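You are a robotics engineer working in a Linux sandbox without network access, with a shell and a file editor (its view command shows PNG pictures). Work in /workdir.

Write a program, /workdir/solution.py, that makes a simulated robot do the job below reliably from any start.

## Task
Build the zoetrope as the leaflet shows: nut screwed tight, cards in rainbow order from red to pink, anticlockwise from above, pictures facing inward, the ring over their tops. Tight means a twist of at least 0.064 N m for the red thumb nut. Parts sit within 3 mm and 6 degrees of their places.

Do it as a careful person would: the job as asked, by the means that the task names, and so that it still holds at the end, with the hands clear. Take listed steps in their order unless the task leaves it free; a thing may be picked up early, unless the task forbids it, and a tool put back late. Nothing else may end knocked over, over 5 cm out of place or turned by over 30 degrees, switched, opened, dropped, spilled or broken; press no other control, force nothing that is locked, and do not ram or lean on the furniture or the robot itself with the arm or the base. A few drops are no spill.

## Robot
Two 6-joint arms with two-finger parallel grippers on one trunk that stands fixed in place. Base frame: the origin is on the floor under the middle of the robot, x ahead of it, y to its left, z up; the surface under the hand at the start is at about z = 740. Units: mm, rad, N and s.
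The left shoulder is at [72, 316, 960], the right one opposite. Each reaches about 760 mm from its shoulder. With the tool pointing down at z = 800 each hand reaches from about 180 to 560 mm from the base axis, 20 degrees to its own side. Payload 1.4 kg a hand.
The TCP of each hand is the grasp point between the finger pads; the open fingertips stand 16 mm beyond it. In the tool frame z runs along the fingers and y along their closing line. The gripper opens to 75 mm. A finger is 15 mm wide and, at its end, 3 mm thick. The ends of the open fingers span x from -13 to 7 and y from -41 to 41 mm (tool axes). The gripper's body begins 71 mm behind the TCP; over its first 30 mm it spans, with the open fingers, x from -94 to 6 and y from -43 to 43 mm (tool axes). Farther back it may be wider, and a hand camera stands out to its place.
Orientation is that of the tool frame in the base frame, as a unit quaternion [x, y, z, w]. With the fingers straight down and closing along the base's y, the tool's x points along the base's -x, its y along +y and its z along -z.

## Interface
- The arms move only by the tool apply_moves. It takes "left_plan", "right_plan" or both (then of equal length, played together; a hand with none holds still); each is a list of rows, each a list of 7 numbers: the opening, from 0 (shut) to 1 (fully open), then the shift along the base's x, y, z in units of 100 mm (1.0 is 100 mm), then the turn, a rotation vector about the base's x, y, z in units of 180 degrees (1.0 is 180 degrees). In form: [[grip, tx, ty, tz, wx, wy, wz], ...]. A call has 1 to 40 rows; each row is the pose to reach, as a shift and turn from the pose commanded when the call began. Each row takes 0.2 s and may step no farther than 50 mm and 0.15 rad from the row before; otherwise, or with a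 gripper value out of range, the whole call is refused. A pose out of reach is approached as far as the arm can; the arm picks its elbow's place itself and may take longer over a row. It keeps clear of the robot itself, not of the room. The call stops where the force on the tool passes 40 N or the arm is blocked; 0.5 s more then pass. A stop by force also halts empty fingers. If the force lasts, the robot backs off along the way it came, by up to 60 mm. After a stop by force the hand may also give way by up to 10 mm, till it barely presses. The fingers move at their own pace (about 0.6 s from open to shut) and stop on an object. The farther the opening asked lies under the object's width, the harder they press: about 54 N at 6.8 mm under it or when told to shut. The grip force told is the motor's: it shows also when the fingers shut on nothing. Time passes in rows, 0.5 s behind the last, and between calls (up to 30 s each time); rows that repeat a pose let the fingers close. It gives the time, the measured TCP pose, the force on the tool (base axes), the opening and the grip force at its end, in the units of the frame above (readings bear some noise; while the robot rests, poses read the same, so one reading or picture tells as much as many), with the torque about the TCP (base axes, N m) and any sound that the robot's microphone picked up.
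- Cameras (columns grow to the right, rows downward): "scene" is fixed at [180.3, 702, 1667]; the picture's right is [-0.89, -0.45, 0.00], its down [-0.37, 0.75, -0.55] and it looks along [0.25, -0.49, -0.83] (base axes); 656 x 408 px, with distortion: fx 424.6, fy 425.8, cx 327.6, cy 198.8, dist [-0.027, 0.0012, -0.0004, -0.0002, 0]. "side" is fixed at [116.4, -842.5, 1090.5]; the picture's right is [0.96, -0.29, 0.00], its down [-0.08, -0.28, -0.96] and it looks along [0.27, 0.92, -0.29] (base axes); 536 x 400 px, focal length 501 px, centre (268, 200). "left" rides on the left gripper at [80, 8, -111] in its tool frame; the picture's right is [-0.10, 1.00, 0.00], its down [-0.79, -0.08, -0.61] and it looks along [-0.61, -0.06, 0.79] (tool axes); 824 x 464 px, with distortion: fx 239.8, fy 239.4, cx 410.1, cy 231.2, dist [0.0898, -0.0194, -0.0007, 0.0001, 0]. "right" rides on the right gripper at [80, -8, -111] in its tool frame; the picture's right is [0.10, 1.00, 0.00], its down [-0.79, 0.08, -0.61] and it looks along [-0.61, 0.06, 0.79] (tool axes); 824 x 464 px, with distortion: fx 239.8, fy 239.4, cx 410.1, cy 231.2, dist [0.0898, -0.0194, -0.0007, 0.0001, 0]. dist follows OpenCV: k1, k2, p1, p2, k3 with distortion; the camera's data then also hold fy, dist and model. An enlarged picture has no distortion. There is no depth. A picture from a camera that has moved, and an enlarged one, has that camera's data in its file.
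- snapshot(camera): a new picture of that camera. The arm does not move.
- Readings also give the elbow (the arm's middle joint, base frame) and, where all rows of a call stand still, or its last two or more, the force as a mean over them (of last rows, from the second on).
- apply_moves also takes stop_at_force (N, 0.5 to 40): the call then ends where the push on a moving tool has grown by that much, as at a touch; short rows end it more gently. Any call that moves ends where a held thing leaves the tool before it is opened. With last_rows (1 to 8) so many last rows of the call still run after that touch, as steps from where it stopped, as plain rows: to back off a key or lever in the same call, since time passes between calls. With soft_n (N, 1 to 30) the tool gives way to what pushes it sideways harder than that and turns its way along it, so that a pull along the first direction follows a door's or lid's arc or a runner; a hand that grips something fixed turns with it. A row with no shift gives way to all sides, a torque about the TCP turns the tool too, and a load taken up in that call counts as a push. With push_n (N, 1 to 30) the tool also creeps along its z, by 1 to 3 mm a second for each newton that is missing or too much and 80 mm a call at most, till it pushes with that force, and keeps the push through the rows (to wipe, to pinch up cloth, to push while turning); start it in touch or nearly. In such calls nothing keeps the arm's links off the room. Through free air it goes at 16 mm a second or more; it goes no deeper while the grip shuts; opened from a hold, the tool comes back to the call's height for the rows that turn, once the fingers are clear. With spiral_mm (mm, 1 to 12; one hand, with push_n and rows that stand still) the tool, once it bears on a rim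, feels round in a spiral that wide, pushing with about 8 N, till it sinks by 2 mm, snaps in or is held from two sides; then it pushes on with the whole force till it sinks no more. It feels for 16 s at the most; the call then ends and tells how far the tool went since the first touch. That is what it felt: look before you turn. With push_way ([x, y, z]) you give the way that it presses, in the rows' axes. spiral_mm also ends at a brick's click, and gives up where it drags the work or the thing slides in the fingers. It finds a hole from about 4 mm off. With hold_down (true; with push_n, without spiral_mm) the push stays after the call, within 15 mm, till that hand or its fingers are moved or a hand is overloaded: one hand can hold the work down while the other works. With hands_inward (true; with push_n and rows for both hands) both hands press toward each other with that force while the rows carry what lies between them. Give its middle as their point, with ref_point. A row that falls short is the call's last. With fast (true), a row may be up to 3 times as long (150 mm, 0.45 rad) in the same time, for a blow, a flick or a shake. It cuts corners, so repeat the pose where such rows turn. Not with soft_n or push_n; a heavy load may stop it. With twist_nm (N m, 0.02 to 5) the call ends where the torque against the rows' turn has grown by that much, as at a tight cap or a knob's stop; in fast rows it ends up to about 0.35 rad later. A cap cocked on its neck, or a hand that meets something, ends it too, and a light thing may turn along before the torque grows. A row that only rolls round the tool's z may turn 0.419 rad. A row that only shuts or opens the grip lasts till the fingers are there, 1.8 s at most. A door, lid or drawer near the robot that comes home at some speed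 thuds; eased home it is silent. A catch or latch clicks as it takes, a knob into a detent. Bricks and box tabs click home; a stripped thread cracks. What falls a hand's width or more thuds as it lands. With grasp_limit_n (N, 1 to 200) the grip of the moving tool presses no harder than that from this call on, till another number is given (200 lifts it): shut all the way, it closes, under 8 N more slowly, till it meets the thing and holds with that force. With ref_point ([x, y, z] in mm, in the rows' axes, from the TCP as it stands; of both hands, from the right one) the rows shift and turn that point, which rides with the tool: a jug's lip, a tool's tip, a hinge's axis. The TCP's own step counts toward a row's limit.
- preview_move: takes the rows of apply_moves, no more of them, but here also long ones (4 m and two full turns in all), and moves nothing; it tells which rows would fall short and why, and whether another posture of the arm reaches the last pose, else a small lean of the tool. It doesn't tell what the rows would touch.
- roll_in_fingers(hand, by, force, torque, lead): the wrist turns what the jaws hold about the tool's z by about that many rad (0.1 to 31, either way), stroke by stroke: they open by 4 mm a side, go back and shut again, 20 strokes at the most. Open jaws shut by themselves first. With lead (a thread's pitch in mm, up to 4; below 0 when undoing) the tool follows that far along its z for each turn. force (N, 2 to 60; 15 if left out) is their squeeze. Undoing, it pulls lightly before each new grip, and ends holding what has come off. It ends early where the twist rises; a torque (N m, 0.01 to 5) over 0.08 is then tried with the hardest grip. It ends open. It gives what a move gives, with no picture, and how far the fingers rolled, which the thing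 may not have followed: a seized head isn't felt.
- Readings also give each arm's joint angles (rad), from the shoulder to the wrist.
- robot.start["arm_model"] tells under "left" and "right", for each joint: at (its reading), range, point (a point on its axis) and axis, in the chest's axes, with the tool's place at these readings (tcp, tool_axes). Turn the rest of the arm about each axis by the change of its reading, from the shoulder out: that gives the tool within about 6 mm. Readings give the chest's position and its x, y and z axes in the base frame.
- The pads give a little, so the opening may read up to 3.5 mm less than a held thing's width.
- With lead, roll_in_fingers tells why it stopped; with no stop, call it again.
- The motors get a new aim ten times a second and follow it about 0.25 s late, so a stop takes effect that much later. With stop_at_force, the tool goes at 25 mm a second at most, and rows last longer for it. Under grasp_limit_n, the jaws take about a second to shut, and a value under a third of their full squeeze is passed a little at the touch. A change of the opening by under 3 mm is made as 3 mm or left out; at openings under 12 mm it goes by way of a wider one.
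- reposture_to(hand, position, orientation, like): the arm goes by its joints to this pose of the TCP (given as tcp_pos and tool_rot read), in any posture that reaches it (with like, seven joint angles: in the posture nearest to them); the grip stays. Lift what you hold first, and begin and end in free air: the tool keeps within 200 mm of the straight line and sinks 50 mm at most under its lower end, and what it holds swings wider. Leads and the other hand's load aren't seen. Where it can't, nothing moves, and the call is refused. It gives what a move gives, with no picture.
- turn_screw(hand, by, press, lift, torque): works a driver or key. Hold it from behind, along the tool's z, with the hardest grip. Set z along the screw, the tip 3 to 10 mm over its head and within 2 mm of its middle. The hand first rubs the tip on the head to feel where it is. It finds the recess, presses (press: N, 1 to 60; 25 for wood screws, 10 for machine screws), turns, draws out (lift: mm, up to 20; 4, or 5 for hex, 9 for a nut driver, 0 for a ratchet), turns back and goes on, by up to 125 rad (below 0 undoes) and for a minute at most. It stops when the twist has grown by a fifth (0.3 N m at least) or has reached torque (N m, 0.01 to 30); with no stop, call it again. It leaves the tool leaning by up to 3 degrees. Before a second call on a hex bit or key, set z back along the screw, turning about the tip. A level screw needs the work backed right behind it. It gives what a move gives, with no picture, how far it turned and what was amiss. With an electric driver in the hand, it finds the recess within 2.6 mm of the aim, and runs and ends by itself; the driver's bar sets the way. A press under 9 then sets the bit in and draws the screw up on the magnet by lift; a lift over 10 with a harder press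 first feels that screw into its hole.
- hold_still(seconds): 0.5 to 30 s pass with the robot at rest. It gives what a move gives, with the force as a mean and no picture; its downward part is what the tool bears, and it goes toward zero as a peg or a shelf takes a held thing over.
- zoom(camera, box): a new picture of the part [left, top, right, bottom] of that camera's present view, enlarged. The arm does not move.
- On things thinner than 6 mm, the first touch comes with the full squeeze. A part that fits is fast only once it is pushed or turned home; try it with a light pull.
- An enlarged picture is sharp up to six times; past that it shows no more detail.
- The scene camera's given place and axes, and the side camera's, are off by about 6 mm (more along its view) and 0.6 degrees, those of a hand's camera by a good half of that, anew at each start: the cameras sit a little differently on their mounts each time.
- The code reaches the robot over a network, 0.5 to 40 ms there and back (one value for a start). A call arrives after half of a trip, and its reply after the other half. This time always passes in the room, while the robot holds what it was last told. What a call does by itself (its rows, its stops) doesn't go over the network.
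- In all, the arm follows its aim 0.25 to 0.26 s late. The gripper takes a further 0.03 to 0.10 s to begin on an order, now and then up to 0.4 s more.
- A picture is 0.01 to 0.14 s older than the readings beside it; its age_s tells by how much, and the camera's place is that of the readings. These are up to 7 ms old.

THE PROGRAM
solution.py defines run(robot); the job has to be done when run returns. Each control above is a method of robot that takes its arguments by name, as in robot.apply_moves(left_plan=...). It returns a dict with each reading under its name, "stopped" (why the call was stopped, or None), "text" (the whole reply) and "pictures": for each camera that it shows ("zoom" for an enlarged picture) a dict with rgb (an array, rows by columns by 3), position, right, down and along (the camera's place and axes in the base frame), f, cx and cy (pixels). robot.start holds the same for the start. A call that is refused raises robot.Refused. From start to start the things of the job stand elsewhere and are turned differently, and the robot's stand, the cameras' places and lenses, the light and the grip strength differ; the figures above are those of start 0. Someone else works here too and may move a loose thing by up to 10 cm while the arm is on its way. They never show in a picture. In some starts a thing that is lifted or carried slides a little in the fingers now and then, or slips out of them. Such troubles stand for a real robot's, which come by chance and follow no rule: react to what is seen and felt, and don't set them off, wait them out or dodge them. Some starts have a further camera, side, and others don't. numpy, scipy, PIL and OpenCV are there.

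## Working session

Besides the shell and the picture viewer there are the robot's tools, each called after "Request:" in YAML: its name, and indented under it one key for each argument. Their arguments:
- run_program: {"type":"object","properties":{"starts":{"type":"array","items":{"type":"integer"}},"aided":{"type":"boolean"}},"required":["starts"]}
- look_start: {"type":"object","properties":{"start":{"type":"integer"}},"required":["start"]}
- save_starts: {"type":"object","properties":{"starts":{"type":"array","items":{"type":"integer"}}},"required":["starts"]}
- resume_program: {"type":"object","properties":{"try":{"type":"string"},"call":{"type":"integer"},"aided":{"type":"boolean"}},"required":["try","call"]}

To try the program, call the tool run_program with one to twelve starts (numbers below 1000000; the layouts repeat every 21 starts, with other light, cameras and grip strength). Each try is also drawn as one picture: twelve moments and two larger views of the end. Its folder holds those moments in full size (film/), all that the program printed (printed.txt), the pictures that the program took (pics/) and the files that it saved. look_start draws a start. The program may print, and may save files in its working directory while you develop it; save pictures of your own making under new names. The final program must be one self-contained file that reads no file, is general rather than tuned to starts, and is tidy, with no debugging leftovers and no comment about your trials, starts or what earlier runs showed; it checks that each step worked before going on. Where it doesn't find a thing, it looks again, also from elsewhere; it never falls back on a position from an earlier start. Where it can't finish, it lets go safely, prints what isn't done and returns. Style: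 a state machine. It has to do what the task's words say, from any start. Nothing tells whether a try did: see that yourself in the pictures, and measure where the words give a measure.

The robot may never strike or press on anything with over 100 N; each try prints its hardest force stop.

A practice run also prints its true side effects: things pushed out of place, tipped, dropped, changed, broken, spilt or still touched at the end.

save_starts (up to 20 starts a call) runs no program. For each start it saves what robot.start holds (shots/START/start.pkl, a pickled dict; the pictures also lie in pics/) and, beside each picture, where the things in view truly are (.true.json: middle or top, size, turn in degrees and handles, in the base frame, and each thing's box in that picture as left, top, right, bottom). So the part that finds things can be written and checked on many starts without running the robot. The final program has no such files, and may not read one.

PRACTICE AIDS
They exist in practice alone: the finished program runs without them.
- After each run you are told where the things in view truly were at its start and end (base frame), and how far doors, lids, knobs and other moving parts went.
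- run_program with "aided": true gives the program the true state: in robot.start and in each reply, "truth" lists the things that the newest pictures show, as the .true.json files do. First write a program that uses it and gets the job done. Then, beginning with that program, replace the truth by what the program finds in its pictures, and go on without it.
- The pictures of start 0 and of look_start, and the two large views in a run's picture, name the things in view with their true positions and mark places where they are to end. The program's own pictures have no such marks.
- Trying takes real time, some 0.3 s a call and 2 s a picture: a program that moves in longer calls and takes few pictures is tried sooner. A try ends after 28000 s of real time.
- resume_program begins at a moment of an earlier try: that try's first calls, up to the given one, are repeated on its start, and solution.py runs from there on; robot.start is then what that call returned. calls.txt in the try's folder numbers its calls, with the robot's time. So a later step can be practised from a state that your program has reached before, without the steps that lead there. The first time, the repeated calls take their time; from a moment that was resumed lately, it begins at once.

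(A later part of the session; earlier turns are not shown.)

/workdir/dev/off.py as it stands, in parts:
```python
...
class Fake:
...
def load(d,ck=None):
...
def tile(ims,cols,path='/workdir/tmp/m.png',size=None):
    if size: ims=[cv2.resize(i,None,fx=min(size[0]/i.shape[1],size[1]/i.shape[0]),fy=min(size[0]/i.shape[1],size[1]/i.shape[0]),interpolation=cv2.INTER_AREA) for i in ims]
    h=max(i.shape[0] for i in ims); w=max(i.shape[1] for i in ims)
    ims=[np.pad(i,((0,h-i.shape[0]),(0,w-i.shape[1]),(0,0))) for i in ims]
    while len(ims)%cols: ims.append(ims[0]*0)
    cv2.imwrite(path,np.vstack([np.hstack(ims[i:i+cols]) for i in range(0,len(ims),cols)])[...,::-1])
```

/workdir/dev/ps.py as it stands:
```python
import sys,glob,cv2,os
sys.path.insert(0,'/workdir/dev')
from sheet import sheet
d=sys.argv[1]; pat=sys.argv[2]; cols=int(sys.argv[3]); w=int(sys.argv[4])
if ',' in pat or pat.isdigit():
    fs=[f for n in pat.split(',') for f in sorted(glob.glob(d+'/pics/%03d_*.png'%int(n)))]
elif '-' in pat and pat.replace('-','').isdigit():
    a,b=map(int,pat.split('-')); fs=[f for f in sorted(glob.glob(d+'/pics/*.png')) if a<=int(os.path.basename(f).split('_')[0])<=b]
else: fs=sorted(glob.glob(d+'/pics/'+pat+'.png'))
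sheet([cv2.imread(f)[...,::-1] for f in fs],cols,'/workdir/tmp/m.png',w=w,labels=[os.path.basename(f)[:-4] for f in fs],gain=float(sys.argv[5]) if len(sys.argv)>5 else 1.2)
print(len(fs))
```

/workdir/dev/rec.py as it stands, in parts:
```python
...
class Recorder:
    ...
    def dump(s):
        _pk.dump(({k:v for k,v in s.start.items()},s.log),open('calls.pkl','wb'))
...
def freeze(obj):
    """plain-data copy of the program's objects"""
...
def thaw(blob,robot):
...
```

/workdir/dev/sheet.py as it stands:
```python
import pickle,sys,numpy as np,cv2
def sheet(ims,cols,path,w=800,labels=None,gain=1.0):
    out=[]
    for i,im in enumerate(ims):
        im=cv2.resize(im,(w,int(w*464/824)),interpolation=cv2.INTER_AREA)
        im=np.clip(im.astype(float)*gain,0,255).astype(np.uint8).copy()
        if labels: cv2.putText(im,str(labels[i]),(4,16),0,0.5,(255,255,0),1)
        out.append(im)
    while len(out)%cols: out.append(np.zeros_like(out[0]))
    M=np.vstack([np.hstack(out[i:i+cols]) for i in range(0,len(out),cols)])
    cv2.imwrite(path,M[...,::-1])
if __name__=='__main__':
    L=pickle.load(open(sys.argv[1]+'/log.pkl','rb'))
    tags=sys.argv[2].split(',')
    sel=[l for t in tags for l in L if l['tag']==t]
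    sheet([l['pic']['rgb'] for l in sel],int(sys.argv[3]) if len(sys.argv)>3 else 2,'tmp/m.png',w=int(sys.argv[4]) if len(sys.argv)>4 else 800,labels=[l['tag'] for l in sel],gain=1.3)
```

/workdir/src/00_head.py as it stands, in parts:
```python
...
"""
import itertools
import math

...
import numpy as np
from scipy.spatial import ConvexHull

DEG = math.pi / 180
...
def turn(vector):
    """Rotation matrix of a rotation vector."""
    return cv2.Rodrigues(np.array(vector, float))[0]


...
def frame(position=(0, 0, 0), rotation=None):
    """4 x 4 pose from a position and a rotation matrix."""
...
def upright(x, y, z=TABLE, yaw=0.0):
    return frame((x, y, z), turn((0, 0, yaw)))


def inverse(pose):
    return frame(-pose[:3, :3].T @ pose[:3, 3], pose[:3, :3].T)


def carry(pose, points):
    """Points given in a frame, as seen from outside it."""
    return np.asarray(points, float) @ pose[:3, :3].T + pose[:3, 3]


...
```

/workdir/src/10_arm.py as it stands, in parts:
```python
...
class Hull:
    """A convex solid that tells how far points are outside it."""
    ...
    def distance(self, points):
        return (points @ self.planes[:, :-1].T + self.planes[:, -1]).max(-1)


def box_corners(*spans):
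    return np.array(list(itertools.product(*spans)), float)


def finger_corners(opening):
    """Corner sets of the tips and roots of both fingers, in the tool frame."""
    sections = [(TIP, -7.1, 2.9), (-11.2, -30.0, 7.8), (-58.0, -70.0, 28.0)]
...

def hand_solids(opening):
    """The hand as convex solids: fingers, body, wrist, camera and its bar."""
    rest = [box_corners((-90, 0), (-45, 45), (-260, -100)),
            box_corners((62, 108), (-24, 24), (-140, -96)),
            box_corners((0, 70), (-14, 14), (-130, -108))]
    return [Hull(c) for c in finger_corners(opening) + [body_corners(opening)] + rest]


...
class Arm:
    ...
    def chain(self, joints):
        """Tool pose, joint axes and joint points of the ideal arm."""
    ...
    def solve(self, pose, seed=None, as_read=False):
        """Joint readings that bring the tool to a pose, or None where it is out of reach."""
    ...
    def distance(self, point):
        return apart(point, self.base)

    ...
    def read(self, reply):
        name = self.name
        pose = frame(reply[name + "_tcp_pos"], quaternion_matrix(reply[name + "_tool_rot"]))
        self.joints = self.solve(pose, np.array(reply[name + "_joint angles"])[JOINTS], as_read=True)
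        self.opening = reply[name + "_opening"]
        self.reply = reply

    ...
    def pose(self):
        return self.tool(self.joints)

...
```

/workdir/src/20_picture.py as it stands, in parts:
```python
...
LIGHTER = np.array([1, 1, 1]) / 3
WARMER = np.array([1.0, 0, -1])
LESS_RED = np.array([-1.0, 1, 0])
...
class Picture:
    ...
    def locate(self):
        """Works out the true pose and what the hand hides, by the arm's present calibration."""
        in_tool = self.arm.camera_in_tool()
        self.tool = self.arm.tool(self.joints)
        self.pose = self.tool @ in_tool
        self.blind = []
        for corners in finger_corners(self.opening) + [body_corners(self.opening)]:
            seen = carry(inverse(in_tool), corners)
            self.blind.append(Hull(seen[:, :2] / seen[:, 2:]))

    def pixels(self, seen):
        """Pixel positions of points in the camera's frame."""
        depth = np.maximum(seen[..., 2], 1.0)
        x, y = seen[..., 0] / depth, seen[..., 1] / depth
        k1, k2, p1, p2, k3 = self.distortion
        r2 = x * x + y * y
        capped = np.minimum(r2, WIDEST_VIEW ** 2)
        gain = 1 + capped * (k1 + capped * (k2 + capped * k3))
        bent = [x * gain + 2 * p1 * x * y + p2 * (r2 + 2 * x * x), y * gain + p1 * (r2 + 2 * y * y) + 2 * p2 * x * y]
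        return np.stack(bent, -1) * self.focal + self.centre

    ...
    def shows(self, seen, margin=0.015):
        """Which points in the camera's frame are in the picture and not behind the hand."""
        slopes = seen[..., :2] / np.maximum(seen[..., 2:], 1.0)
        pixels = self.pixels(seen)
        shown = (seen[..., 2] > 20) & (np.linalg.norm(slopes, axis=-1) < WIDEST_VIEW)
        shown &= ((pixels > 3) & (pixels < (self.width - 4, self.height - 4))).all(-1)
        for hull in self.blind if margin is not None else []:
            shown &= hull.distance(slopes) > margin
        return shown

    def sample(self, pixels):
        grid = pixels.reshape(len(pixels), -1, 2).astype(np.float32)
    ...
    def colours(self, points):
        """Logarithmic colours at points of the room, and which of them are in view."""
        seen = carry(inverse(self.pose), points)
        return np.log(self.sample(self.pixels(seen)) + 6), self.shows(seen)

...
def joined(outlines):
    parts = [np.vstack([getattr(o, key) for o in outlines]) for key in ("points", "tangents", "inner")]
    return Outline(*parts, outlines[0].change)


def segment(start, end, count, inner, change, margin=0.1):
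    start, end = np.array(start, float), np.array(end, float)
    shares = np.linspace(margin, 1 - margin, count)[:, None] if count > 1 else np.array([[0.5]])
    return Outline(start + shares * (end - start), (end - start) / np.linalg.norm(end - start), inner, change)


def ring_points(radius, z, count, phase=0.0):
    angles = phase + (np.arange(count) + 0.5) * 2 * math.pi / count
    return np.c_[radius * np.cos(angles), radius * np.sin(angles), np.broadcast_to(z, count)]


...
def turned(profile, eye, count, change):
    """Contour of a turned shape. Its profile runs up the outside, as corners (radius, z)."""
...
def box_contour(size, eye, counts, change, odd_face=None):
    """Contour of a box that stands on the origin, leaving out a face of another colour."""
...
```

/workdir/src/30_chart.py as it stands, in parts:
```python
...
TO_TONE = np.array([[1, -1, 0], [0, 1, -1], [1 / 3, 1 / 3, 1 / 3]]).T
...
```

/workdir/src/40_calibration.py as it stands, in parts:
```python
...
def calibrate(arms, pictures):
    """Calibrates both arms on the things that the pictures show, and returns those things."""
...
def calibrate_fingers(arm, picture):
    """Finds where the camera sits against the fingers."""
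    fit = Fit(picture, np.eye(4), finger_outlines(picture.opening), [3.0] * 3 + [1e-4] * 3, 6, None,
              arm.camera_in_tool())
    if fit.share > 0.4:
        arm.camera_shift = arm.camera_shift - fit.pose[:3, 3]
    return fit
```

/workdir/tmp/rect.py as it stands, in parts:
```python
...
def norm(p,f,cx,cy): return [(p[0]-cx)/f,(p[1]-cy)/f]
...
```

Request:
resume_program:
  try: "025_start0"
  call: 364

```text
start 0: the program ran to its end; ended at 426 s after 11 calls; force stops 0; side effects: none; picture: runs/027_start0/film.png
truly, at the start (base frame, mm): spindle stand middle [438.0, 203.0, 797.0], turned 95.0 degrees; brass collar middle [349.0, 91.0, 746.0], turned 175.0 degrees; brass collar middle [573.0, 270.0, 746.0], turned 45.0 degrees; slotted turntable middle [531.0, -40.0, 760.0], turned -79.0 degrees; red picture card middle [380.0, 351.0, 788.0], turned 106.0 degrees; orange picture card middle [533.0, 417.0, 788.0], turned 98.0 degrees; yellow picture card middle [344.0, 478.0, 788.0], turned 106.0 degrees; green picture card middle [516.0, 547.0, 788.0], turned 98.0 degrees; teal picture card middle [542.0, 351.0, 788.0], turned 98.0 degrees; blue picture card middle [326.0, 541.0, 788.0], turned 106.0 degrees; purple picture card middle [524.0, 482.0, 788.0], turned 98.0 degrees; pink picture card middle [362.0, 414.0, 788.0], turned 106.0 degrees; black rim ring middle [381.0, -277.0, 748.0], turned 42.0 degrees; red thumb nut middle [542.0, 161.0, 747.0], turned 49.0 degrees; card rack middle [355.0, 446.0, 749.0], turned -74.0 degrees; card rack middle [530.0, 450.0, 749.0], turned -82.0 degrees
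truly, at the end (base frame, mm): spindle stand middle [403.0, 121.0, 797.0], turned 86.0 degrees; brass collar middle [403.0, 121.0, 838.0], turned 65.0 degrees; slotted turntable middle [403.0, 121.0, 812.0], turned -26.0 degrees; red picture card middle [380.0, 351.0, 788.0], turned 106.0 degrees; orange picture card middle [519.0, 414.0, 787.0], turned 101.0 degrees; yellow picture card middle [344.0, 478.0, 788.0], turned 106.0 degrees; green picture card middle [494.0, 543.0, 787.0], turned 101.0 degrees; teal picture card middle [531.0, 349.0, 787.0], turned 101.0 degrees; blue picture card middle [464.0, 92.0, 838.0], turned 64.0 degrees; purple picture card middle [506.0, 479.0, 787.0], turned 101.0 degrees; pink picture card middle [362.0, 414.0, 788.0], turned 106.0 degrees; black rim ring middle [381.0, -277.0, 748.0], turned 42.0 degrees; red thumb nut middle [403.0, 121.0, 852.0], turned 59.0 degrees; card rack middle [515.0, 447.0, 749.0], turned -79.0 degrees; card rack middle [354.0, 446.0, 749.0], turned -74.0 degrees; leaflet middle [742.0, 237.0, 873.0], turned -88.0 degrees
== checkpoint 367 t=417 over rack
pressed 368 tip-G [ 9.97  0.7  -4.42] lag [10.89  2.17 -5.88] [-4.7  0.7 12.6] 
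pulled 370 tip-G [ 6.04  2.91 -7.69] lag [36.75  7.86 -9.15] [ 2.4  1.4 12.6] 
pulled 372 tip-G [ -2.2    2.75 -10.38] lag [ 48.38  10.02 -11.84] [ 5.2 -0.8 12.7] 
up 374 tip-G [-46.82  -7.54 -13.52] lag [  3.75  -0.27 -44.97] [ 2.7  0.8 -2.3]
```

```bash
cd /workdir && cat > tmp/k1.py <<'E'
import sys; sys.path.insert(0,'/workdir/dev')
from off import *
X=[];Y=[]
for d,ck in (('runs/026_start0','runs/025_start0/ck_0364.pkl'),('runs/025_start0','runs/024_start0/ck_0316.pkl'),('runs/022_start0','runs/021_start0/ck_0290.pkl'),('runs/018_start0','runs/017_start0/ck_0175.pkl'),('runs/016_start0','runs/015_start0/ck_0120.pkl')):
    st,log=pickle.load(open(d+'/calls.pkl','rb'))
    B=thaw(open(ck,'rb').read(),Fake(st)); L=B.arms[0]
    cmd=L.chain(L.aim)[0]
    for name,kw,rep in log:
        if name!='apply_moves' or 'left_plan' not in kw: continue
        r=np.array(kw['left_plan'][-1]); cmd=frame(cmd[:3,3]+100*r[1:4],turn(r[4:]*math.pi)@cmd[:3,:3])
        L.read(rep)
        if rep['stopped']: break
        aim=L.solve(cmd,L.joints,as_read=True)
        P,ax,pv=L.chain(L.joints)
        J=np.vstack([np.cross(ax,P[:3,3]-pv).T/1000,ax.T])
        tau=J.T@np.r_[rep['left_wrist_force'],rep['left_ft_torque']]
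        X.append(L.joints-aim); Y.append(tau)
X=np.array(X);Y=np.array(Y); print(len(X))
for j in range(6):
    a=np.polyfit(X[:,j],Y[:,j],1); print(j,'k %.1f off %.2f'%tuple(a),'resid %.3f'%np.std(np.polyval(a,X[:,j])-Y[:,j]),'lag sd deg %.2f max %.2f'%(X[:,j].std()/DEG,np.abs(X[:,j]).max()/DEG), 'tau sd %.2f'%Y[:,j].std())
E
python3 tmp/k1.py; python3 dev/ps.py runs/027_start0 '*left*' 3 600
```

```text
68
0 k -0.0 off -0.04 resid 0.286 lag sd deg 11.18 max 28.11 tau sd 0.29
1 k -4.5 off -0.01 resid 1.583 lag sd deg 7.04 max 28.81 tau sd 1.68
2 k 8.2 off -0.13 resid 1.339 lag sd deg 3.90 max 30.20 tau sd 1.45
3 k 2.9 off 0.21 resid 0.855 lag sd deg 3.74 max 12.03 tau sd 0.88
4 k 1.3 off -0.01 resid 0.152 lag sd deg 2.11 max 11.54 tau sd 0.16
5 k 0.2 off -0.01 resid 0.132 lag sd deg 2.72 max 7.14 tau sd 0.13
5
```

View /workdir/tmp/m.png

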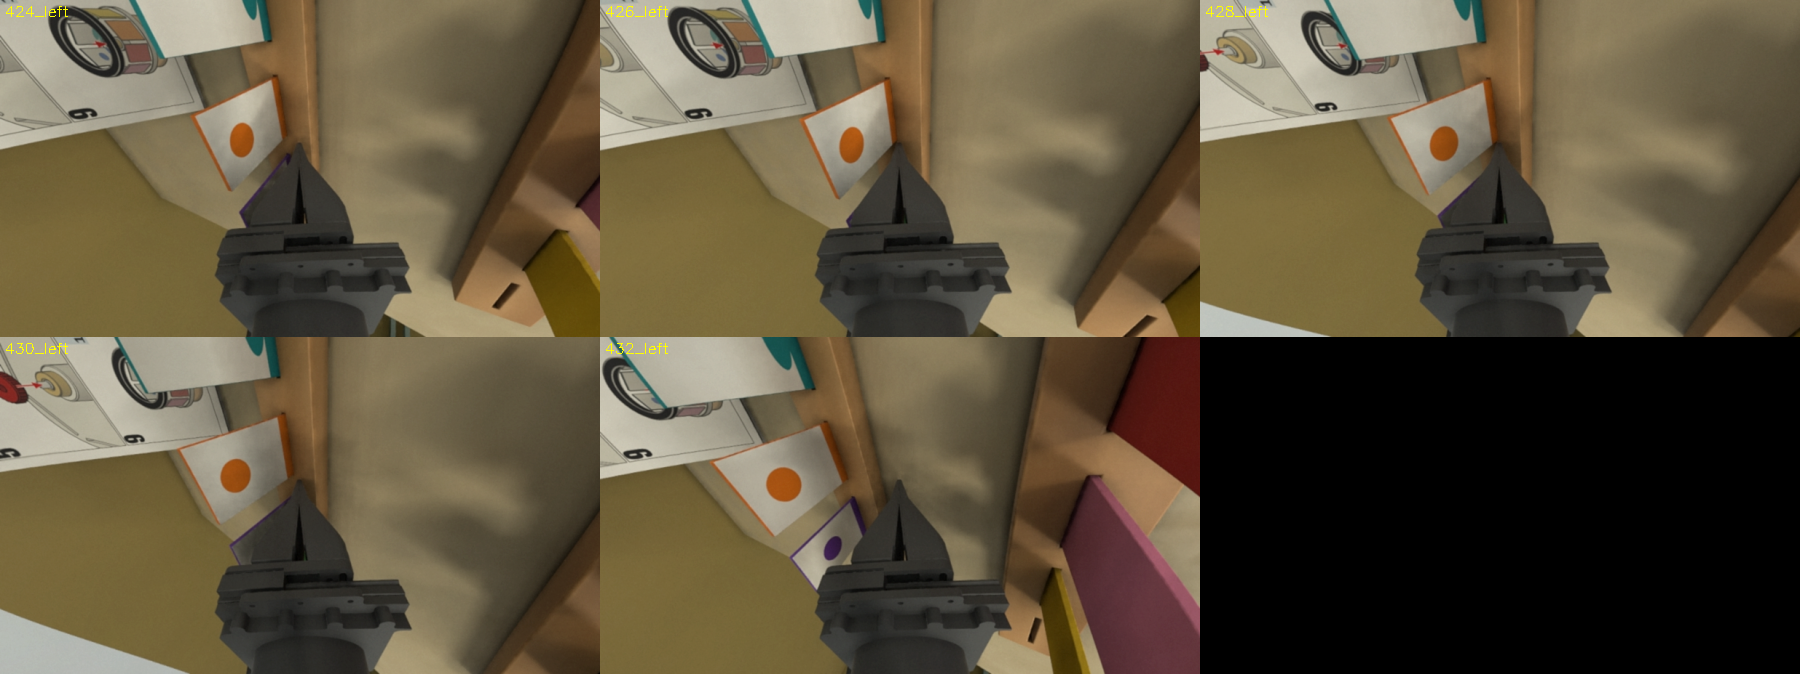

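```bash
cd /workdir && cat >> tmp/k1.py <<'E'
ok=(np.abs(X)<6*DEG).all(1); X=X[ok];Y=Y[ok]; print(len(X))
for j in range(6):
    a=np.polyfit(X[:,j],Y[:,j],1); print(j,'k %.1f off %.2f'%tuple(a),'resid %.3f'%np.std(np.polyval(a,X[:,j])-Y[:,j]),'lag sd deg %.2f max %.2f'%(X[:,j].std()/DEG,np.abs(X[:,j]).max()/DEG), 'tau sd %.2f'%Y[:,j].std())
print(np.c_[X/DEG,Y][:16])
st,log=pickle.load(open('runs/027_start0/calls.pkl','rb'))
for name,kw,rep in log[3:]:
    if name=='apply_moves': print(rep['text'])
E
python3 tmp/k1.py | tail -n +8 | grep -v "^right\|^chest"
```

```text
54
0 k 15.4 off -0.04 resid 0.280 lag sd deg 0.09 max 0.24 tau sd 0.28
1 k 36.0 off -0.25 resid 1.210 lag sd deg 0.46 max 1.24 tau sd 1.24
2 k 13.8 off -0.11 resid 1.400 lag sd deg 1.07 max 2.88 tau sd 1.42
3 k -1.5 off 0.10 resid 0.872 lag sd deg 1.29 max 3.79 tau sd 0.87
4 k 11.0 off -0.04 resid 0.140 lag sd deg 0.31 max 1.00 tau sd 0.15
5 k 2.7 off -0.01 resid 0.139 lag sd deg 0.21 max 0.68 tau sd 0.14
[[ 0.15 -0.16  0.21 -0.16  0.3   0.03 -0.28 -0.65 -0.57 -0.2   0.03  0.02]
 [ 0.02 -0.11  0.02 -0.    0.31 -0.32 -0.03 -0.26  0.66  0.53 -0.1  -0.12]
 [-0.01  0.07 -0.08 -0.01  0.16 -0.06 -0.32 -0.18  0.85  0.63 -0.01 -0.15]
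 [-0.05  0.05 -0.35  0.23  0.04 -0.07 -0.1  -0.65  0.41  0.43 -0.1  -0.05]
 [ 0.01 -0.33 -0.16 -0.4  -0.19  0.19 -0.62 -1.96 -0.94 -0.19 -0.04  0.05]
 [ 0.   -0.41 -0.41 -0.85 -0.75  0.22  0.02 -3.95 -0.63  0.41 -0.64 -0.02]
 [-0.03  0.   -0.53 -2.88 -1.    0.68 -0.17 -1.65 -2.18 -1.13 -0.03  0.15]
 [-0.11  0.4  -0.18 -0.85 -0.41  0.19  0.33  0.8  -0.1  -0.19  0.01  0.05]
 [ 0.01  0.34 -0.09 -0.12  0.03  0.15 -0.11  0.43 -0.19 -0.15  0.12  0.09]
 [ 0.12  0.16  0.01 -0.35  0.07  0.03  0.05 -0.05  1.21  0.74 -0.16 -0.15]
 [ 0.1   0.35 -0.36  0.5   0.19 -0.08  0.32  0.29  1.21  0.73 -0.18 -0.18]
 [-0.08  0.37 -0.39 -0.07  0.32  0.1   0.22  0.23 -0.28 -0.24 -0.02  0.09]
 [-0.09 -0.31  1.19 -1.01 -0.01 -0.25  0.12  0.28 -0.01 -0.2  -0.04  0.05]
 [ 0.   -0.44  0.75 -0.68  0.07 -0.28 -0.01 -0.91 -1.51 -0.98 -0.09  0.17]
 [ 0.02 -0.09  0.42 -0.78 -0.01 -0.26  0.01  0.46  1.29  1.1   0.03 -0.19]
 [ 0.05 -0.17  0.55 -0.7   0.15 -0.05 -0.32  0.83  2.2   1.84  0.18 -0.31]]
t: 418.9
left_tcp_pos: [520.9, 446.5, 770.5]
left_tool_rot: [0.736, -0.631, 0.166, -0.18]
left_wrist_force: [-4.7, 0.7, 12.6]
left_mean force: [-4.68, -0.66, 10.37]
left_ft_torque: [0.09, 0.01, -0.01]
left_opening: 0.0
left_grasp_force: 23.9
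left_joint angles: [-0.449, 0.745, 0.0, 1.815, 0.11, 1.415, 1.312]
left_elbow: [238.8, 386.0, 1153.9]
left joints allow a turn about the tool's z of: [3.491, -0.698]
t: 422.1
left_tcp_pos: [516.6, 448.6, 767.4]
left_tool_rot: [0.723, -0.621, 0.204, -0.225]
left_wrist_force: [2.4, 1.4, 12.6]
left_ft_torque: [0.16, -0.08, 0.0]
left_opening: 0.0
left_grasp_force: 23.8
left_joint angles: [-0.469, 0.724, 0.0, 1.96, -0.131, 1.374, 1.311]
left_elbow: [234.0, 387.8, 1157.8]
left joints allow a turn about the tool's z of: [3.491, -0.698]
t: 424.5
left_tcp_pos: [508.1, 448.3, 764.7]
left_tool_rot: [0.717, -0.615, 0.22, -0.242]
left_wrist_force: [5.2, -0.8, 12.7]
left_ft_torque: [0.13, -0.2, -0.04]
left_opening: 0.0
left_grasp_force: 23.3
left_joint angles: [-0.485, 0.716, 0.0, 2.046, -0.255, 1.351, 1.311]
left_elbow: [231.2, 389.9, 1159.0]
left joints allow a turn about the tool's z of: [3.491, -0.698]
t: 426.2
left_tcp_pos: [463.6, 437.7, 760.9]
left_tool_rot: [0.744, -0.63, 0.151, -0.166]
left_wrist_force: [2.7, 0.8, -2.3]
left_ft_torque: [-0.03, -0.12, 0.03]
left_opening: 0.0
left_grasp_force: 23.8
left_joint angles: [-0.487, 0.635, 0.0, 2.061, 0.017, 1.417, 1.285]
left_elbow: [215.7, 383.2, 1172.0]
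left joints allow a turn about the tool's z of: [3.491, -0.698]
```

```bash
cd /workdir
cat dev/e10.py dev/e11.py dev/e12.py dev/e13.py dev/e14.py dev/e15.py dev/e16.py; ls runs; for d in runs/009* runs/010*; do echo $d $(ls $d/pics | wc -l); done
```

```text
def lower(arm,to,step=3):
    while (arm.pose@arm.hold)[2,3]>to+1:
        z=(arm.pose@arm.hold)[2,3]
        arm.move_by(-min(step,z-to)*UP); p=(arm.pose@arm.hold)[:3,3]
        print('  down',p,'lag',difference(arm.aimed,arm.pose)[:3],'F',F(arm))
        if difference(arm.aimed,arm.pose)[2]>6: return False
    return True
def near(L): L.close_up(carry(L.pose,box_corners((-15,15),(-20,20),(0,50))))
def main(robot,B):
    L,R=B.arms
    stand=B.named('stand')[0]; S=stand.place.copy()
    c,c2=B.named('collar')
    print([ (t.name,t.place) for t in B.things])
    pick(B,L,c,L.bearing(c.place),0)
    face=L.bearing(S)
    out=np.array([math.cos(face),math.sin(face),0])
    B.travel(L,tool_for(L,S+128*UP+10*out,face,0)); inhand(L); look(L,stand); S=stand.place.copy()
    L.settle(tool_for(L,S+119*UP,face,0)); near(L)
    ok=lower(L,S[2]+95,4); near(L)
    if not ok: return
    L.move_by(-30*UP); lower(L,S[2]+45,10)
    release(L,85); c.pose=frame(S+38*UP); look(L,stand)
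    checkpoint(robot,B,'collar on')
    t=B.named('turntable')[0]
    pick(B,L,t,L.bearing(t.place),28*DEG)
    B.travel(L,tool_for(L,S+130*UP+70*out,face,28*DEG)); inhand(L); look(L,stand); S=stand.place.copy()
    L.settle(tool_for(L,S+120*UP,face,28*DEG)); inhand(L);  L.settle(tool_for(L,S+120*UP,face,28*DEG))
    ok=lower(L,S[2]+51,6)
    if not ok: return
    release(L,70); L.snapshot()
    checkpoint(robot,B,'turntable on')
    pick(B,L,c2,L.bearing(c2.place),(0 if L.distance(c2.place)<470 else 20)*DEG)
    checkpoint(robot,B,'collar 2 held')
def main(robot,B):
    L,R=B.arms
    stand=B.named('stand')[0]; S=stand.place.copy(); t=B.named('turntable')[0]; t.pose=frame(S+52*UP)
    c2=L.load
    face=L.bearing(S)
    out=np.array([math.cos(face),math.sin(face),0])
    B.travel(L,tool_for(L,S+128*UP+10*out,face,20*DEG)); inhand(L); look(L,t); S=t.place-52*UP
    L.settle(tool_for(L,S+119*UP,face,20*DEG)); near(L)
    ok=lower(L,S[2]+93,4); near(L)
    if not ok: return
    release(L,40); c2.pose=frame(S+92*UP); look(L,t); near(L)
    checkpoint(robot,B,'collar 2 on')
    n=B.named('nut')[0]
    pick(B,L,n,L.bearing(n.place)+80*DEG,0)
    B.travel(L,tool_for(L,S+128*UP+15*out,face,0)); inhand(L); look(L,t); S=t.place-52*UP; near(L)
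    L.settle(tool_for(L,S+119*UP,face,0)); near(L)
    checkpoint(robot,B,'nut over')
    ok=lower(L,S[2]+106,2); near(L)
    checkpoint(robot,B,'nut on tip')
def main(robot,B):
    L,R=B.arms
    stand=B.named('stand')[0]; t=B.named('turntable')[0]; S=t.place-52*UP
    face=L.bearing(S)
    out=np.array([math.cos(face),math.sin(face),0])
    G=grasp_pose(t,face,0); G=raised(G,6)
    B.travel(L,raised(G,50),55); L.steer(G); L.settle(G); L.set_grip(0); L.move_by(3*UP); L.move_by((-50,-15,0)); L.move_by(-2*UP); L.set_grip(55); L.move_by(45*UP)
    for x in (stand,t,*B.named('collar')): x.pose=shifted(x.pose,(-50,-15,0))
    look(L,t); S=t.place-52*UP; face=L.bearing(S)
    n=B.named('nut')[0]
    pick(B,L,n,L.bearing(n.place)+80*DEG,0)
    B.travel(L,tool_for(L,S+128*UP+15*out,face,0)); inhand(L); look(L,t); S=t.place-52*UP; near(L)
    L.settle(tool_for(L,S+119*UP,face,0)); near(L)
    checkpoint(robot,B,'nut over')
    ok=lower(L,S[2]+106,2); near(L)
    checkpoint(robot,B,'nut on tip')
def main(robot,B):
    L,R=B.arms
    t=B.named('turntable')[0]
    L.move_by(-difference(L.pose,L.aimed)[2]*UP+3*UP)
    swivel(L,t.place,105*DEG)
    for i in range(3):
        r=relnut(L,t)
        if np.hypot(*r[:2])<.4: break
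        L.move_by((-r[0],-r[1],117.5-r[2]))
    checkpoint(robot,B,'centred')
    for i in range(3):
        L.move_by(-2.5*UP); r=relnut(L,t)
    checkpoint(robot,B,'pressed')
    for i in range(3):
        swivel(L,t.place,-70*DEG); r=relnut(L,t)
    checkpoint(robot,B,'turned')
    for i in range(3):
        L.move_by(3*UP); r=relnut(L,t)
def main(robot,B):
    L,R=B.arms
    t=B.named('turntable')[0]
    L.move_by(1*UP)
    L.load=None; L.set_grip(40); r=relnut(L,t,False,59)
    swivel(L,t.place,105*DEG)
    r=relnut(L,t,False,59)
    G=frame(t.place+(r[2]-52+20.5)*UP,tool_axes(L.bearing(t.place))); G=shifted(G,-G[:3,0]*PAD_X)
    L.settle(G)
    checkpoint(robot,B,'open at nut')
    for i in range(3):
        rep=robot.roll_in_fingers(hand='left',by=20,lead=1.0,torque=0.1,force=15); L.read(rep); L.aim=L.joints.copy(); L.grip=L.opening
        print('t',rep['t'],'joints',L.joints,'pose-G',difference(G,L.pose)[:3],difference(G,L.pose)[3:]/DEG,'open',L.opening)
        r=relnut(L,t,False,r[2]-52-2)
        checkpoint(robot,B,'rolled')
    L.move_by(40*UP)
def stroke(L,centre,f0,f1,step,grip=None,**o):
    n=math.ceil(abs(f1-f0)/step); path=[]; last=L.aim
    for f in np.linspace(f0,f1,n+1)[1:]:
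        R=tool_axes(f); last=L.solve(frame(centre-R[:,0]*PAD_X,R),last); path.append(last)
    return L.play(path,grip,**o)
def main(robot,B):
    L,R=B.arms
    t=B.named('turntable')[0]; face=L.bearing(t.place); z=109.7
    a,b=face+105*DEG,face-105*DEG
    stroke(L,t.place+(z-52+20)*UP,face,a,.13,40)
    for i in range(13):
        C=t.place+(z-52+20)*UP
        L.set_grip(0,grasp_limit_n=15); t0=robot.t
        why=stroke(L,C,a,b,.13,twist_nm=0.15)
        now=heading(-L.pose[:3,0]); print(i,'turned %.0f'%(wrap(a-now-math.pi)/DEG+180),'F',F(L),L.reply['left_ft_torque'],'lag',difference(L.aimed,L.pose)[:3],difference(L.aimed,L.pose)[5]/DEG,'open',L.opening,L.reply['left_grasp_force'],'dt',robot.t-t0)
        L.set_grip(38); stroke(L,C,face+wrap(now-face),a,.4,fast=True)
        r=relnut(L,t,False,z-52); z=max(104,.5*(z-.58)+.5*r[2])
        checkpoint(robot,B,'stroke')
    L.move_by(40*UP)
def main(robot,B):
    L,R=B.arms
    t=B.named('turntable')[0]; face=L.bearing(t.place); z=104.3
    a,b=face+105*DEG,face-105*DEG
    for i,(g,push,tw) in enumerate(((15,5,.15),(15,5,.15),(20,7,.2),(200,12,.8))):
        C=t.place+(z-52+20)*UP
        L.set_grip(0,grasp_limit_n=g); t0=robot.t
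        why=stroke(L,C-push*UP,a,b,.08,twist_nm=tw)
        now=heading(-L.pose[:3,0]); print(i,'turned %.0f'%(wrap(a-now-math.pi)/DEG+180),'F',F(L),L.reply['left_ft_torque'],'lag',difference(L.aimed,L.pose)[:3],difference(L.aimed,L.pose)[5]/DEG,'open',L.opening,L.reply['left_grasp_force'],'dt',robot.t-t0)
        L.set_grip(38); stroke(L,C,face+wrap(now-face),a,.4,fast=True)
        r=relnut(L,t,False,z-52)
        if i==1: checkpoint(robot,B,'tight')
    L.move_by(40*UP)
002_start0
003_start0
004_start0
005_start0
006_start0
006_start5
007_start0
008_start0
008_start21
009_start0
009_start11
009_start13
009_start17
009_start18
009_start3
010_start0
011_start0
012_start0
013_start0
014_start0
015_start0
016_start0
017_start0
018_start0
019_start0
020_start0
021_start0
022_start0
023_start0
024_start0
025_start0
026_start0
027_start0
runs/009_start0 48
runs/009_start11 48
runs/009_start13 48
runs/009_start17 48
runs/009_start18 48
runs/009_start3 48
runs/010_start0 8
```

```bash
cd /workdir && cp -r src src_v1 && python3 - <<'E'
import re
p='src/10_arm.py'; s=open(p).read()
s=s.replace('''        return (points @ self.planes[:, :-1].T + self.planes[:, -1]).max(-1)
''','''        return (points @ self.planes[:, :-1].T + self.planes[:, -1]).max(-1)

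    def hides(self, eye, points, margin):
        """Which points are behind the solid, grown by a margin, for an eye outside it."""
        start, end = (p @ self.planes[:, :-1].T + self.planes[:, -1] - margin for p in (eye, points))
        crossing = start / (start - end + 1e-9)
        enters = np.where(start > 0, np.where(end < 0, crossing, 1), 0).max(-1)
        return enters < np.where((start <= 0) & (end > 0), crossing, 1).min(-1)
''')
s=s.replace('''def hand_solids(opening):''','''@functools.lru_cache(maxsize=None)
def hand_solids(opening):''')
open(p,'w').write(s)
p='src/00_head.py'; s=open(p).read()
s=s.replace('import itertools\n','import functools\nimport itertools\n').replace('from scipy.spatial import ConvexHull','from scipy.optimize import linear_sum_assignment\nfrom scipy.spatial import ConvexHull')
open(p,'w').write(s)
p='src/20_picture.py'; s=open(p).read()
s=s.replace('''        self.blind = []
''','''        self.blind, self.screens = [], []
''')
s=s.replace('''    def pixels(self, seen):''','''    def screened_by(self, things, subject=None):
        """Leaves out from now on what these things hide. The subject's main body hides nothing."""
        self.screens = [(solid, inverse(thing.pose) @ self.pose) for thing in things
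                        for solid in thing.kind.solids[thing.kind.bodies if thing is subject else 0:]]
        return self

    def pixels(self, seen):''')
s=s.replace('''            shown &= hull.distance(slopes) > margin
        return shown''','''            shown &= hull.distance(slopes) > margin
        for solid, camera in self.screens:
            shown &= ~solid.hides(camera[:3, 3], carry(camera, seen), 1.2)
        return shown''')
s=re.sub(r'def flanks\(.*?\n\n\n','',s,flags=re.S)
open(p,'w').write(s)
E
cat > src/25_shapes.py <<'E'
# ---------------------------------------------------------------- the parts' shapes
# Each part's frame has its origin under its middle and z up. A card's picture faces its y.

SLOT_APOTHEM, SLOT_LENGTH, SLOT_WIDTH, SLOT_DEPTH, DISC_TOP = 67.1, 46.6, 3.2, 15.0, 17.9
RACK_SIZE, RACK_SLOTS, RACK_FLOOR = (270.0, 50.0, 18.0), (-99.0, -33.0, 33.0, 99.0), 5.0
CARD_SIZE = (46.0, 2.75, 85.0)
SPINDLE_TIP = 115.0


def stand_outlines(eye):
    return [turned([(0, 0), (60.8, 0), (62, 1.2), (62, 12.4), (60.8, 13.6), (14, 28)], eye, 48, -WARMER)]


def turntable_outlines(eye):
    return [turned([(0, 0), (76, 0), (77, 1), (77, 16.8), (75.9, 17.9), (0, 17.9)], eye, 48, WARMER)]


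def slot_pose(index):
    """A slot's mouth in the turntable's frame, turned as its card is to stand."""
    return upright(0, 0, DISC_TOP, index * math.pi / 4) @ upright(SLOT_APOTHEM, 0, 0, math.pi / 2)


def slot_outlines(indices):
    corners = np.array([(-1, -1, 0), (1, -1, 0), (1, 1, 0), (-1, 1, 0)]) * (SLOT_LENGTH / 2, SLOT_WIDTH / 2, 0)
    outline = joined([segment(*carry(slot_pose(index), corners[[i, i - 1]]), (2, 8)[i % 2], slot_pose(index)[:3, 3],
                              LIGHTER, (0.35, 0.04)[i % 2]) for index in indices for i in range(4)])
    return lambda eye: [outline]


def ring_outlines(eye):
    return [turned([(68, 0), (79, 0), (79.5, 0.5), (79.5, 15), (78.5, 16), (59.5, 16), (58.6, 15.1), (58.6, 0),
                    (68, 0)], eye, 48, LIGHTER)]


def collar_outlines(eye):
    return [turned([(0, 0), (10.1, 0), (10.75, 0.65), (10.75, 11.35), (10.1, 12), (0, 12)], eye, 24, -WARMER)]


def nut_outlines(eye):
    return [turned([(0, 4.7), (13.35, 4.7), (13.35, 12.9), (12.65, 14), (0, 14)], eye, 64, LESS_RED)]


def rack_outlines(eye):
    return [box_contour(RACK_SIZE, eye, (16, 4, 2), -WARMER)]


def card_outlines(change):
    return lambda eye: [box_contour(CARD_SIZE, eye, (10, 3, 16), change, (1, 1))]


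def drum(*profile):
    """A convex turned shape, given its corners as (radius, z)."""
    return Hull(np.vstack([ring_points(1.02 * radius, z, 16) for radius, z in profile]))


def block(length, width, height):
    return Hull(box_corners((-length / 2, length / 2), (-width / 2, width / 2), (0, height)))


def hoop(inner, outer, height):
    """A ring as convex pieces."""
    rims = [ring_points(radius, z, 12) for radius in (inner, 1.03 * outer) for z in (0, height)]
    return [Hull([rim[i - k] for rim in rims for k in (0, 1)]) for i in range(12)]


def lathe(*profile):
    """Points on a turned shape, given its corners as (radius, z)."""
    points = []
    for start, end in zip(profile, profile[1:]):
        for radius, z in np.linspace(start, end, 2 + int(math.dist(start, end) / 8)):
            points.append(ring_points(radius, z, max(6, int(radius))))
    return np.vstack(points)


def slab(length, width, height):
    """Points on the top and the sides of a box that stands on the origin."""
    spans = [np.linspace(low, high, 2 + int((high - low) / 8))
             for low, high in ((-length / 2, length / 2), (-width / 2, width / 2), (0, height))]
    points = box_corners(*spans)
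    return points[(np.abs(points) >= np.array([length / 2, width / 2, height]) - 0.01).any(1)]


class Kind:
    """How a kind of thing looks and how it is held.

    The first `bodies` of its solids carry its outlines. The fingers close on `width`,
    with their tips at the height `floor`.
    """

    def __init__(self, material, radii, outlines, surface, solids, width=0.0, floor=0.0, bodies=1):
        self.material, (self.inner, self.outer) = material, radii
        self.outlines, self.surface, self.solids, self.bodies = outlines, surface, solids, bodies
        self.width, self.floor = width, floor
        self.height = surface[:, 2].max()
        self.corners = np.vstack([solid.corners for solid in solids])


KINDS = {
    "stand": Kind("wood", (0, 62), stand_outlines,
                  lathe((62, 0), (62, 13), (14, 28), (14, 40), (4, 40), (4, SPINDLE_TIP)),
                  [drum((62, 0), (62, 13), (14, 28)), drum((14, 28), (14, 40)), drum((4, 40), (4, SPINDLE_TIP))],
                  8, 75),
    "turntable": Kind("white", (0, 77), turntable_outlines, lathe((77, 0), (77, 18), (16, 18), (16, 40), (4, 40)),
                      [drum((77, 0), (77, 18)), drum((16, 18), (16, 40))], 32, 22),
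    "ring": Kind("black", (58, 80), ring_outlines, lathe((58, 0), (58, 16), (80, 16), (80, 0)),
                 hoop(58, 80, 16), 21, 3, bodies=12),
    "collar": Kind("brass", (3, 11), collar_outlines, lathe((11, 0), (11, 12), (4, 12)),
                   [drum((11, 0), (11, 12))], 22, 3),
    "nut": Kind("red", (0, 14), nut_outlines, lathe((9, 0), (14, 4), (14, 14), (3, 14)),
                [drum((9, 0), (14, 4), (14, 14))], 28, 4),
    "rack": Kind("wood", (0, 137), rack_outlines, slab(*RACK_SIZE), [block(*RACK_SIZE)]),
    "card": Kind(None, (0, 23), None, slab(*CARD_SIZE), [block(*CARD_SIZE)], 3, 65),
}


class Thing:
    """A thing and its pose. The things of one `group` stand on each other and move as one."""

    def __init__(self, name, pose):
        self.name, self.kind, self.pose = name, KINDS[name], pose
        self.label, self.outlines, self.group = name, self.kind.outlines, [self]

    @property
    def place(self):
        return self.pose[:3, 3]

    @property
    def surface(self):
        return carry(self.pose, self.kind.surface)

    def move_to(self, pose):
        motion = pose @ inverse(self.pose)
        for member in self.group:
            member.pose = motion @ member.pose

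    def leave(self):
        self.group.remove(self)
        self.group = [self]

    def join(self, other, pose):
        """Comes to stand on another thing, at a pose in that one's frame."""
        self.leave()
        self.pose, self.group = other.pose @ pose, other.group
        self.group.append(self)
E
cat > tmp/c3.py <<'E'
import sys; sys.path.insert(0,'/workdir/dev')
from off import *
rows=[]
for s in (0,3,11,13,17,18):
    arms,pics,log=load('runs/009_start%d'%s); A=list(arms.values())
    P=[p for p in pics.values() if not p.zoom]
    for a in A:
        z=[p for p in pics.values() if p.zoom and p.arm is a]
        if z: calibrate_fingers(a,z[0])
    for p in P: p.locate()
    things=calibrate(A,P)
    cards=[]
    for r in [t for t in things if t.name=='rack']:
        if r.pose[1,0]<0: r.pose=r.pose@upright(0,0,0,math.pi)
        for x in RACK_SLOTS:
            c=Thing('card',np.eye(4)); c.join(r,frame((x,0,5))); cards.append(c)
    cards.sort(key=lambda c:(c.group[0].place[0],c.place[1]))
    ims=[]; out=[]
    for c in cards:
        G=np.stack(np.broadcast_arrays(np.arange(-27,27.1,1)[None],0,np.arange(90,5,-1.)[:,None]),-1)
        best=[]
        for p in P:
            eye=carry(inverse(c.pose),p.pose[:3,3])-(0,0,50); d=np.linalg.norm(eye)
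            p.screened_by(things+cards,c)
            col,sh=p.colours(carry(c.pose,G)); best.append((abs(eye[1])/d**3*sh.mean()**3,eye[1]>0,col,sh,p))
        best.sort(key=lambda b:-b[0])
        ims.append(np.hstack([np.clip(np.exp(b[2])*1.3*np.where(b[3],1,.3)[...,None],0,255).astype(np.uint8) for b in best[:3]]))
    rows+=ims
    print(s,[a.table_tone for a in A])
    pickle.dump((freeze((A,things,cards,P)),[p.image for p in P]),open('tmp/sv%d.pkl'%s,'wb'))
tile(rows,8)
E
python3 tmp/c3.py
```

```text
0 [array([0.1 , 0.28, 4.69]), array([0.09, 0.27, 4.8 ])]
3 [array([0.16, 0.27, 4.92]), array([0.09, 0.24, 4.91])]
11 [array([0.13, 0.25, 4.93]), array([0.15, 0.26, 4.88])]
13 [array([0.12, 0.24, 5.06]), array([0.06, 0.21, 4.85])]
17 [array([0.11, 0.22, 4.67]), array([0.13, 0.23, 4.93])]
18 [array([0.06, 0.2 , 4.96]), array([0.07, 0.2 , 4.98])]
```

View /workdir/tmp/m.png

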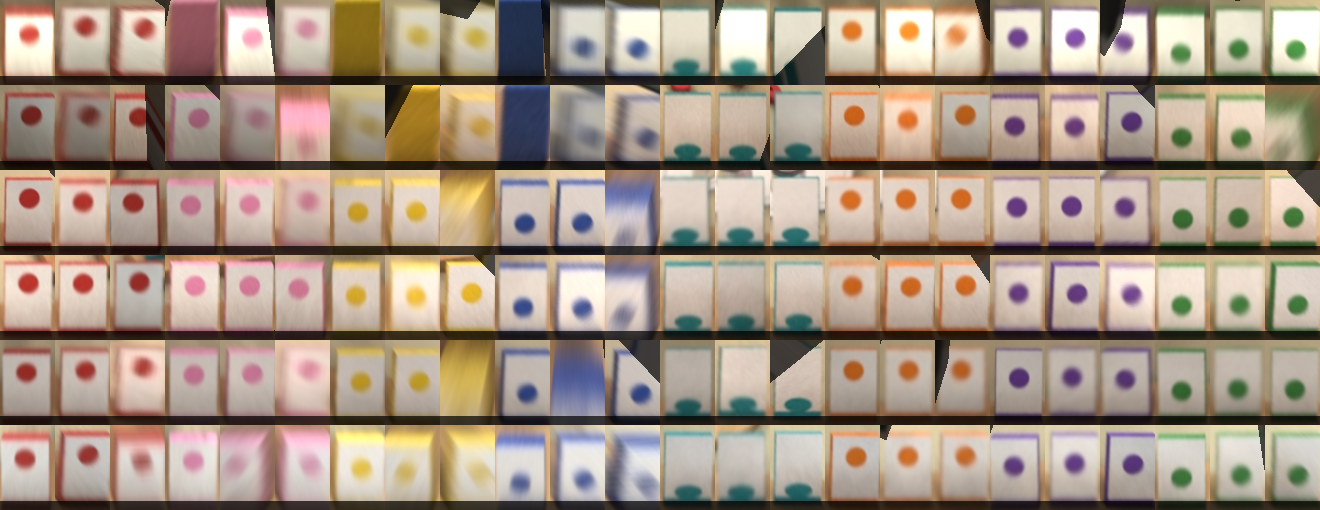

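```bash
cd /workdir && cat > tmp/c4.py <<'E'
import sys; sys.path.insert(0,'/workdir/dev')
from off import *
FACE=box_corners(np.arange(-15,16,3.),(0,),np.arange(21,80,2.))
WHITE=np.array([-0.1,-0.22])
R=[]
for s in (0,3,11,13,17,18):
    blob,ims=pickle.load(open('tmp/sv%d.pkl'%s,'rb')); A,things,cards,P=thaw(blob,None)
    for p,i in zip(P,ims): p.image=i; p.locate()
    row=[]
    for c in cards:
        T=[];W=[];S=[];Wh=[]
        for p in P:
            eye=carry(inverse(c.pose),p.pose[:3,3])-(0,0,50); d=np.linalg.norm(eye)
            col,sh=p.screened_by(things+cards,c).colours(carry(c.pose,FACE))
            if sh.mean()<.9: continue
            t=(col@TO_TONE-p.arm.table_tone)[sh,:2]-WHITE; sat=np.linalg.norm(t,axis=1)
            T.append(t[sat>=np.percentile(sat,93)].mean(0)); W.append((abs(eye[1])/d**3*1e5)**3); S.append(np.sign(eye[1])*(np.median(sat)<.5*np.percentile(sat,96))*2-np.sign(eye[1])); Wh.append(np.median(t,0))
        W=np.array(W); row.append(np.r_[np.average(T,0,W),np.average(S,0,W),Wh[np.argmax(W)]])
    R.append(row)
R=np.array(R)
for i,n in enumerate('red pink yellow blue teal orange purple green'.split()):
    print(n,'mean',R[:,i,:2].mean(0),'sd',R[:,i,:2].std(0),'side',R[:,i,2]); print('     ',R[:,i,:2].ravel(),'white',np.median(R[:,i,3:],0))
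E
python3 tmp/c4.py
```

```text
red mean [1.09 0.13] sd [0.11 0.01] side [1.   0.94 1.   1.   1.   0.92]
      [0.92 0.12 1.13 0.13 1.2  0.12 1.19 0.13 1.15 0.14 0.96 0.13] white [0.07 0.06]
pink mean [ 0.5 -0.2] sd [0.02 0.03] side [1.   0.86 0.99 0.99 0.99 0.65]
      [ 0.52 -0.15  0.5  -0.21  0.51 -0.24  0.52 -0.22  0.51 -0.22  0.46 -0.15] white [0.07 0.04]
yellow mean [0.21 1.22] sd [0.01 0.22] side [1.   0.7  0.97 1.   0.97 1.  ]
      [0.23 1.48 0.22 1.14 0.2  1.36 0.21 1.26 0.2  1.27 0.19 0.79] white [0.07 0.09]
blue mean [-0.25 -0.53] sd [0.09 0.08] side [1.   1.   1.   1.   0.92 1.  ]
      [-0.36 -0.53 -0.28 -0.52 -0.33 -0.63 -0.24 -0.55 -0.26 -0.56 -0.07 -0.37] white [ 0.03 -0.01]
teal mean [-0.87  0.  ] sd [0.07 0.01] side [1. 1. 1. 1. 1. 1.]
      [-0.83  0.   -0.9   0.01 -0.92 -0.02 -0.83  0.01 -0.98 -0.   -0.78  0.02] white [0.04 0.05]
orange mean [0.64 1.07] sd [0.02 0.04] side [1. 1. 1. 1. 1. 1.]
      [0.59 1.01 0.65 1.13 0.64 1.06 0.65 1.08 0.64 1.08 0.66 1.03] white [0.07 0.07]
purple mean [ 0.5  -0.75] sd [0.02 0.04] side [1.   0.99 1.   1.   1.   1.  ]
      [ 0.49 -0.78  0.52 -0.76  0.53 -0.82  0.48 -0.72  0.49 -0.76  0.49 -0.69] white [0.06 0.04]
green mean [-0.59  0.68] sd [0.04 0.03] side [1.   0.96 1.   1.   1.   1.  ]
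      [-0.58  0.63 -0.57  0.71 -0.66  0.72 -0.58  0.66 -0.61  0.69 -0.54  0.67] white [0.04 0.07]
```

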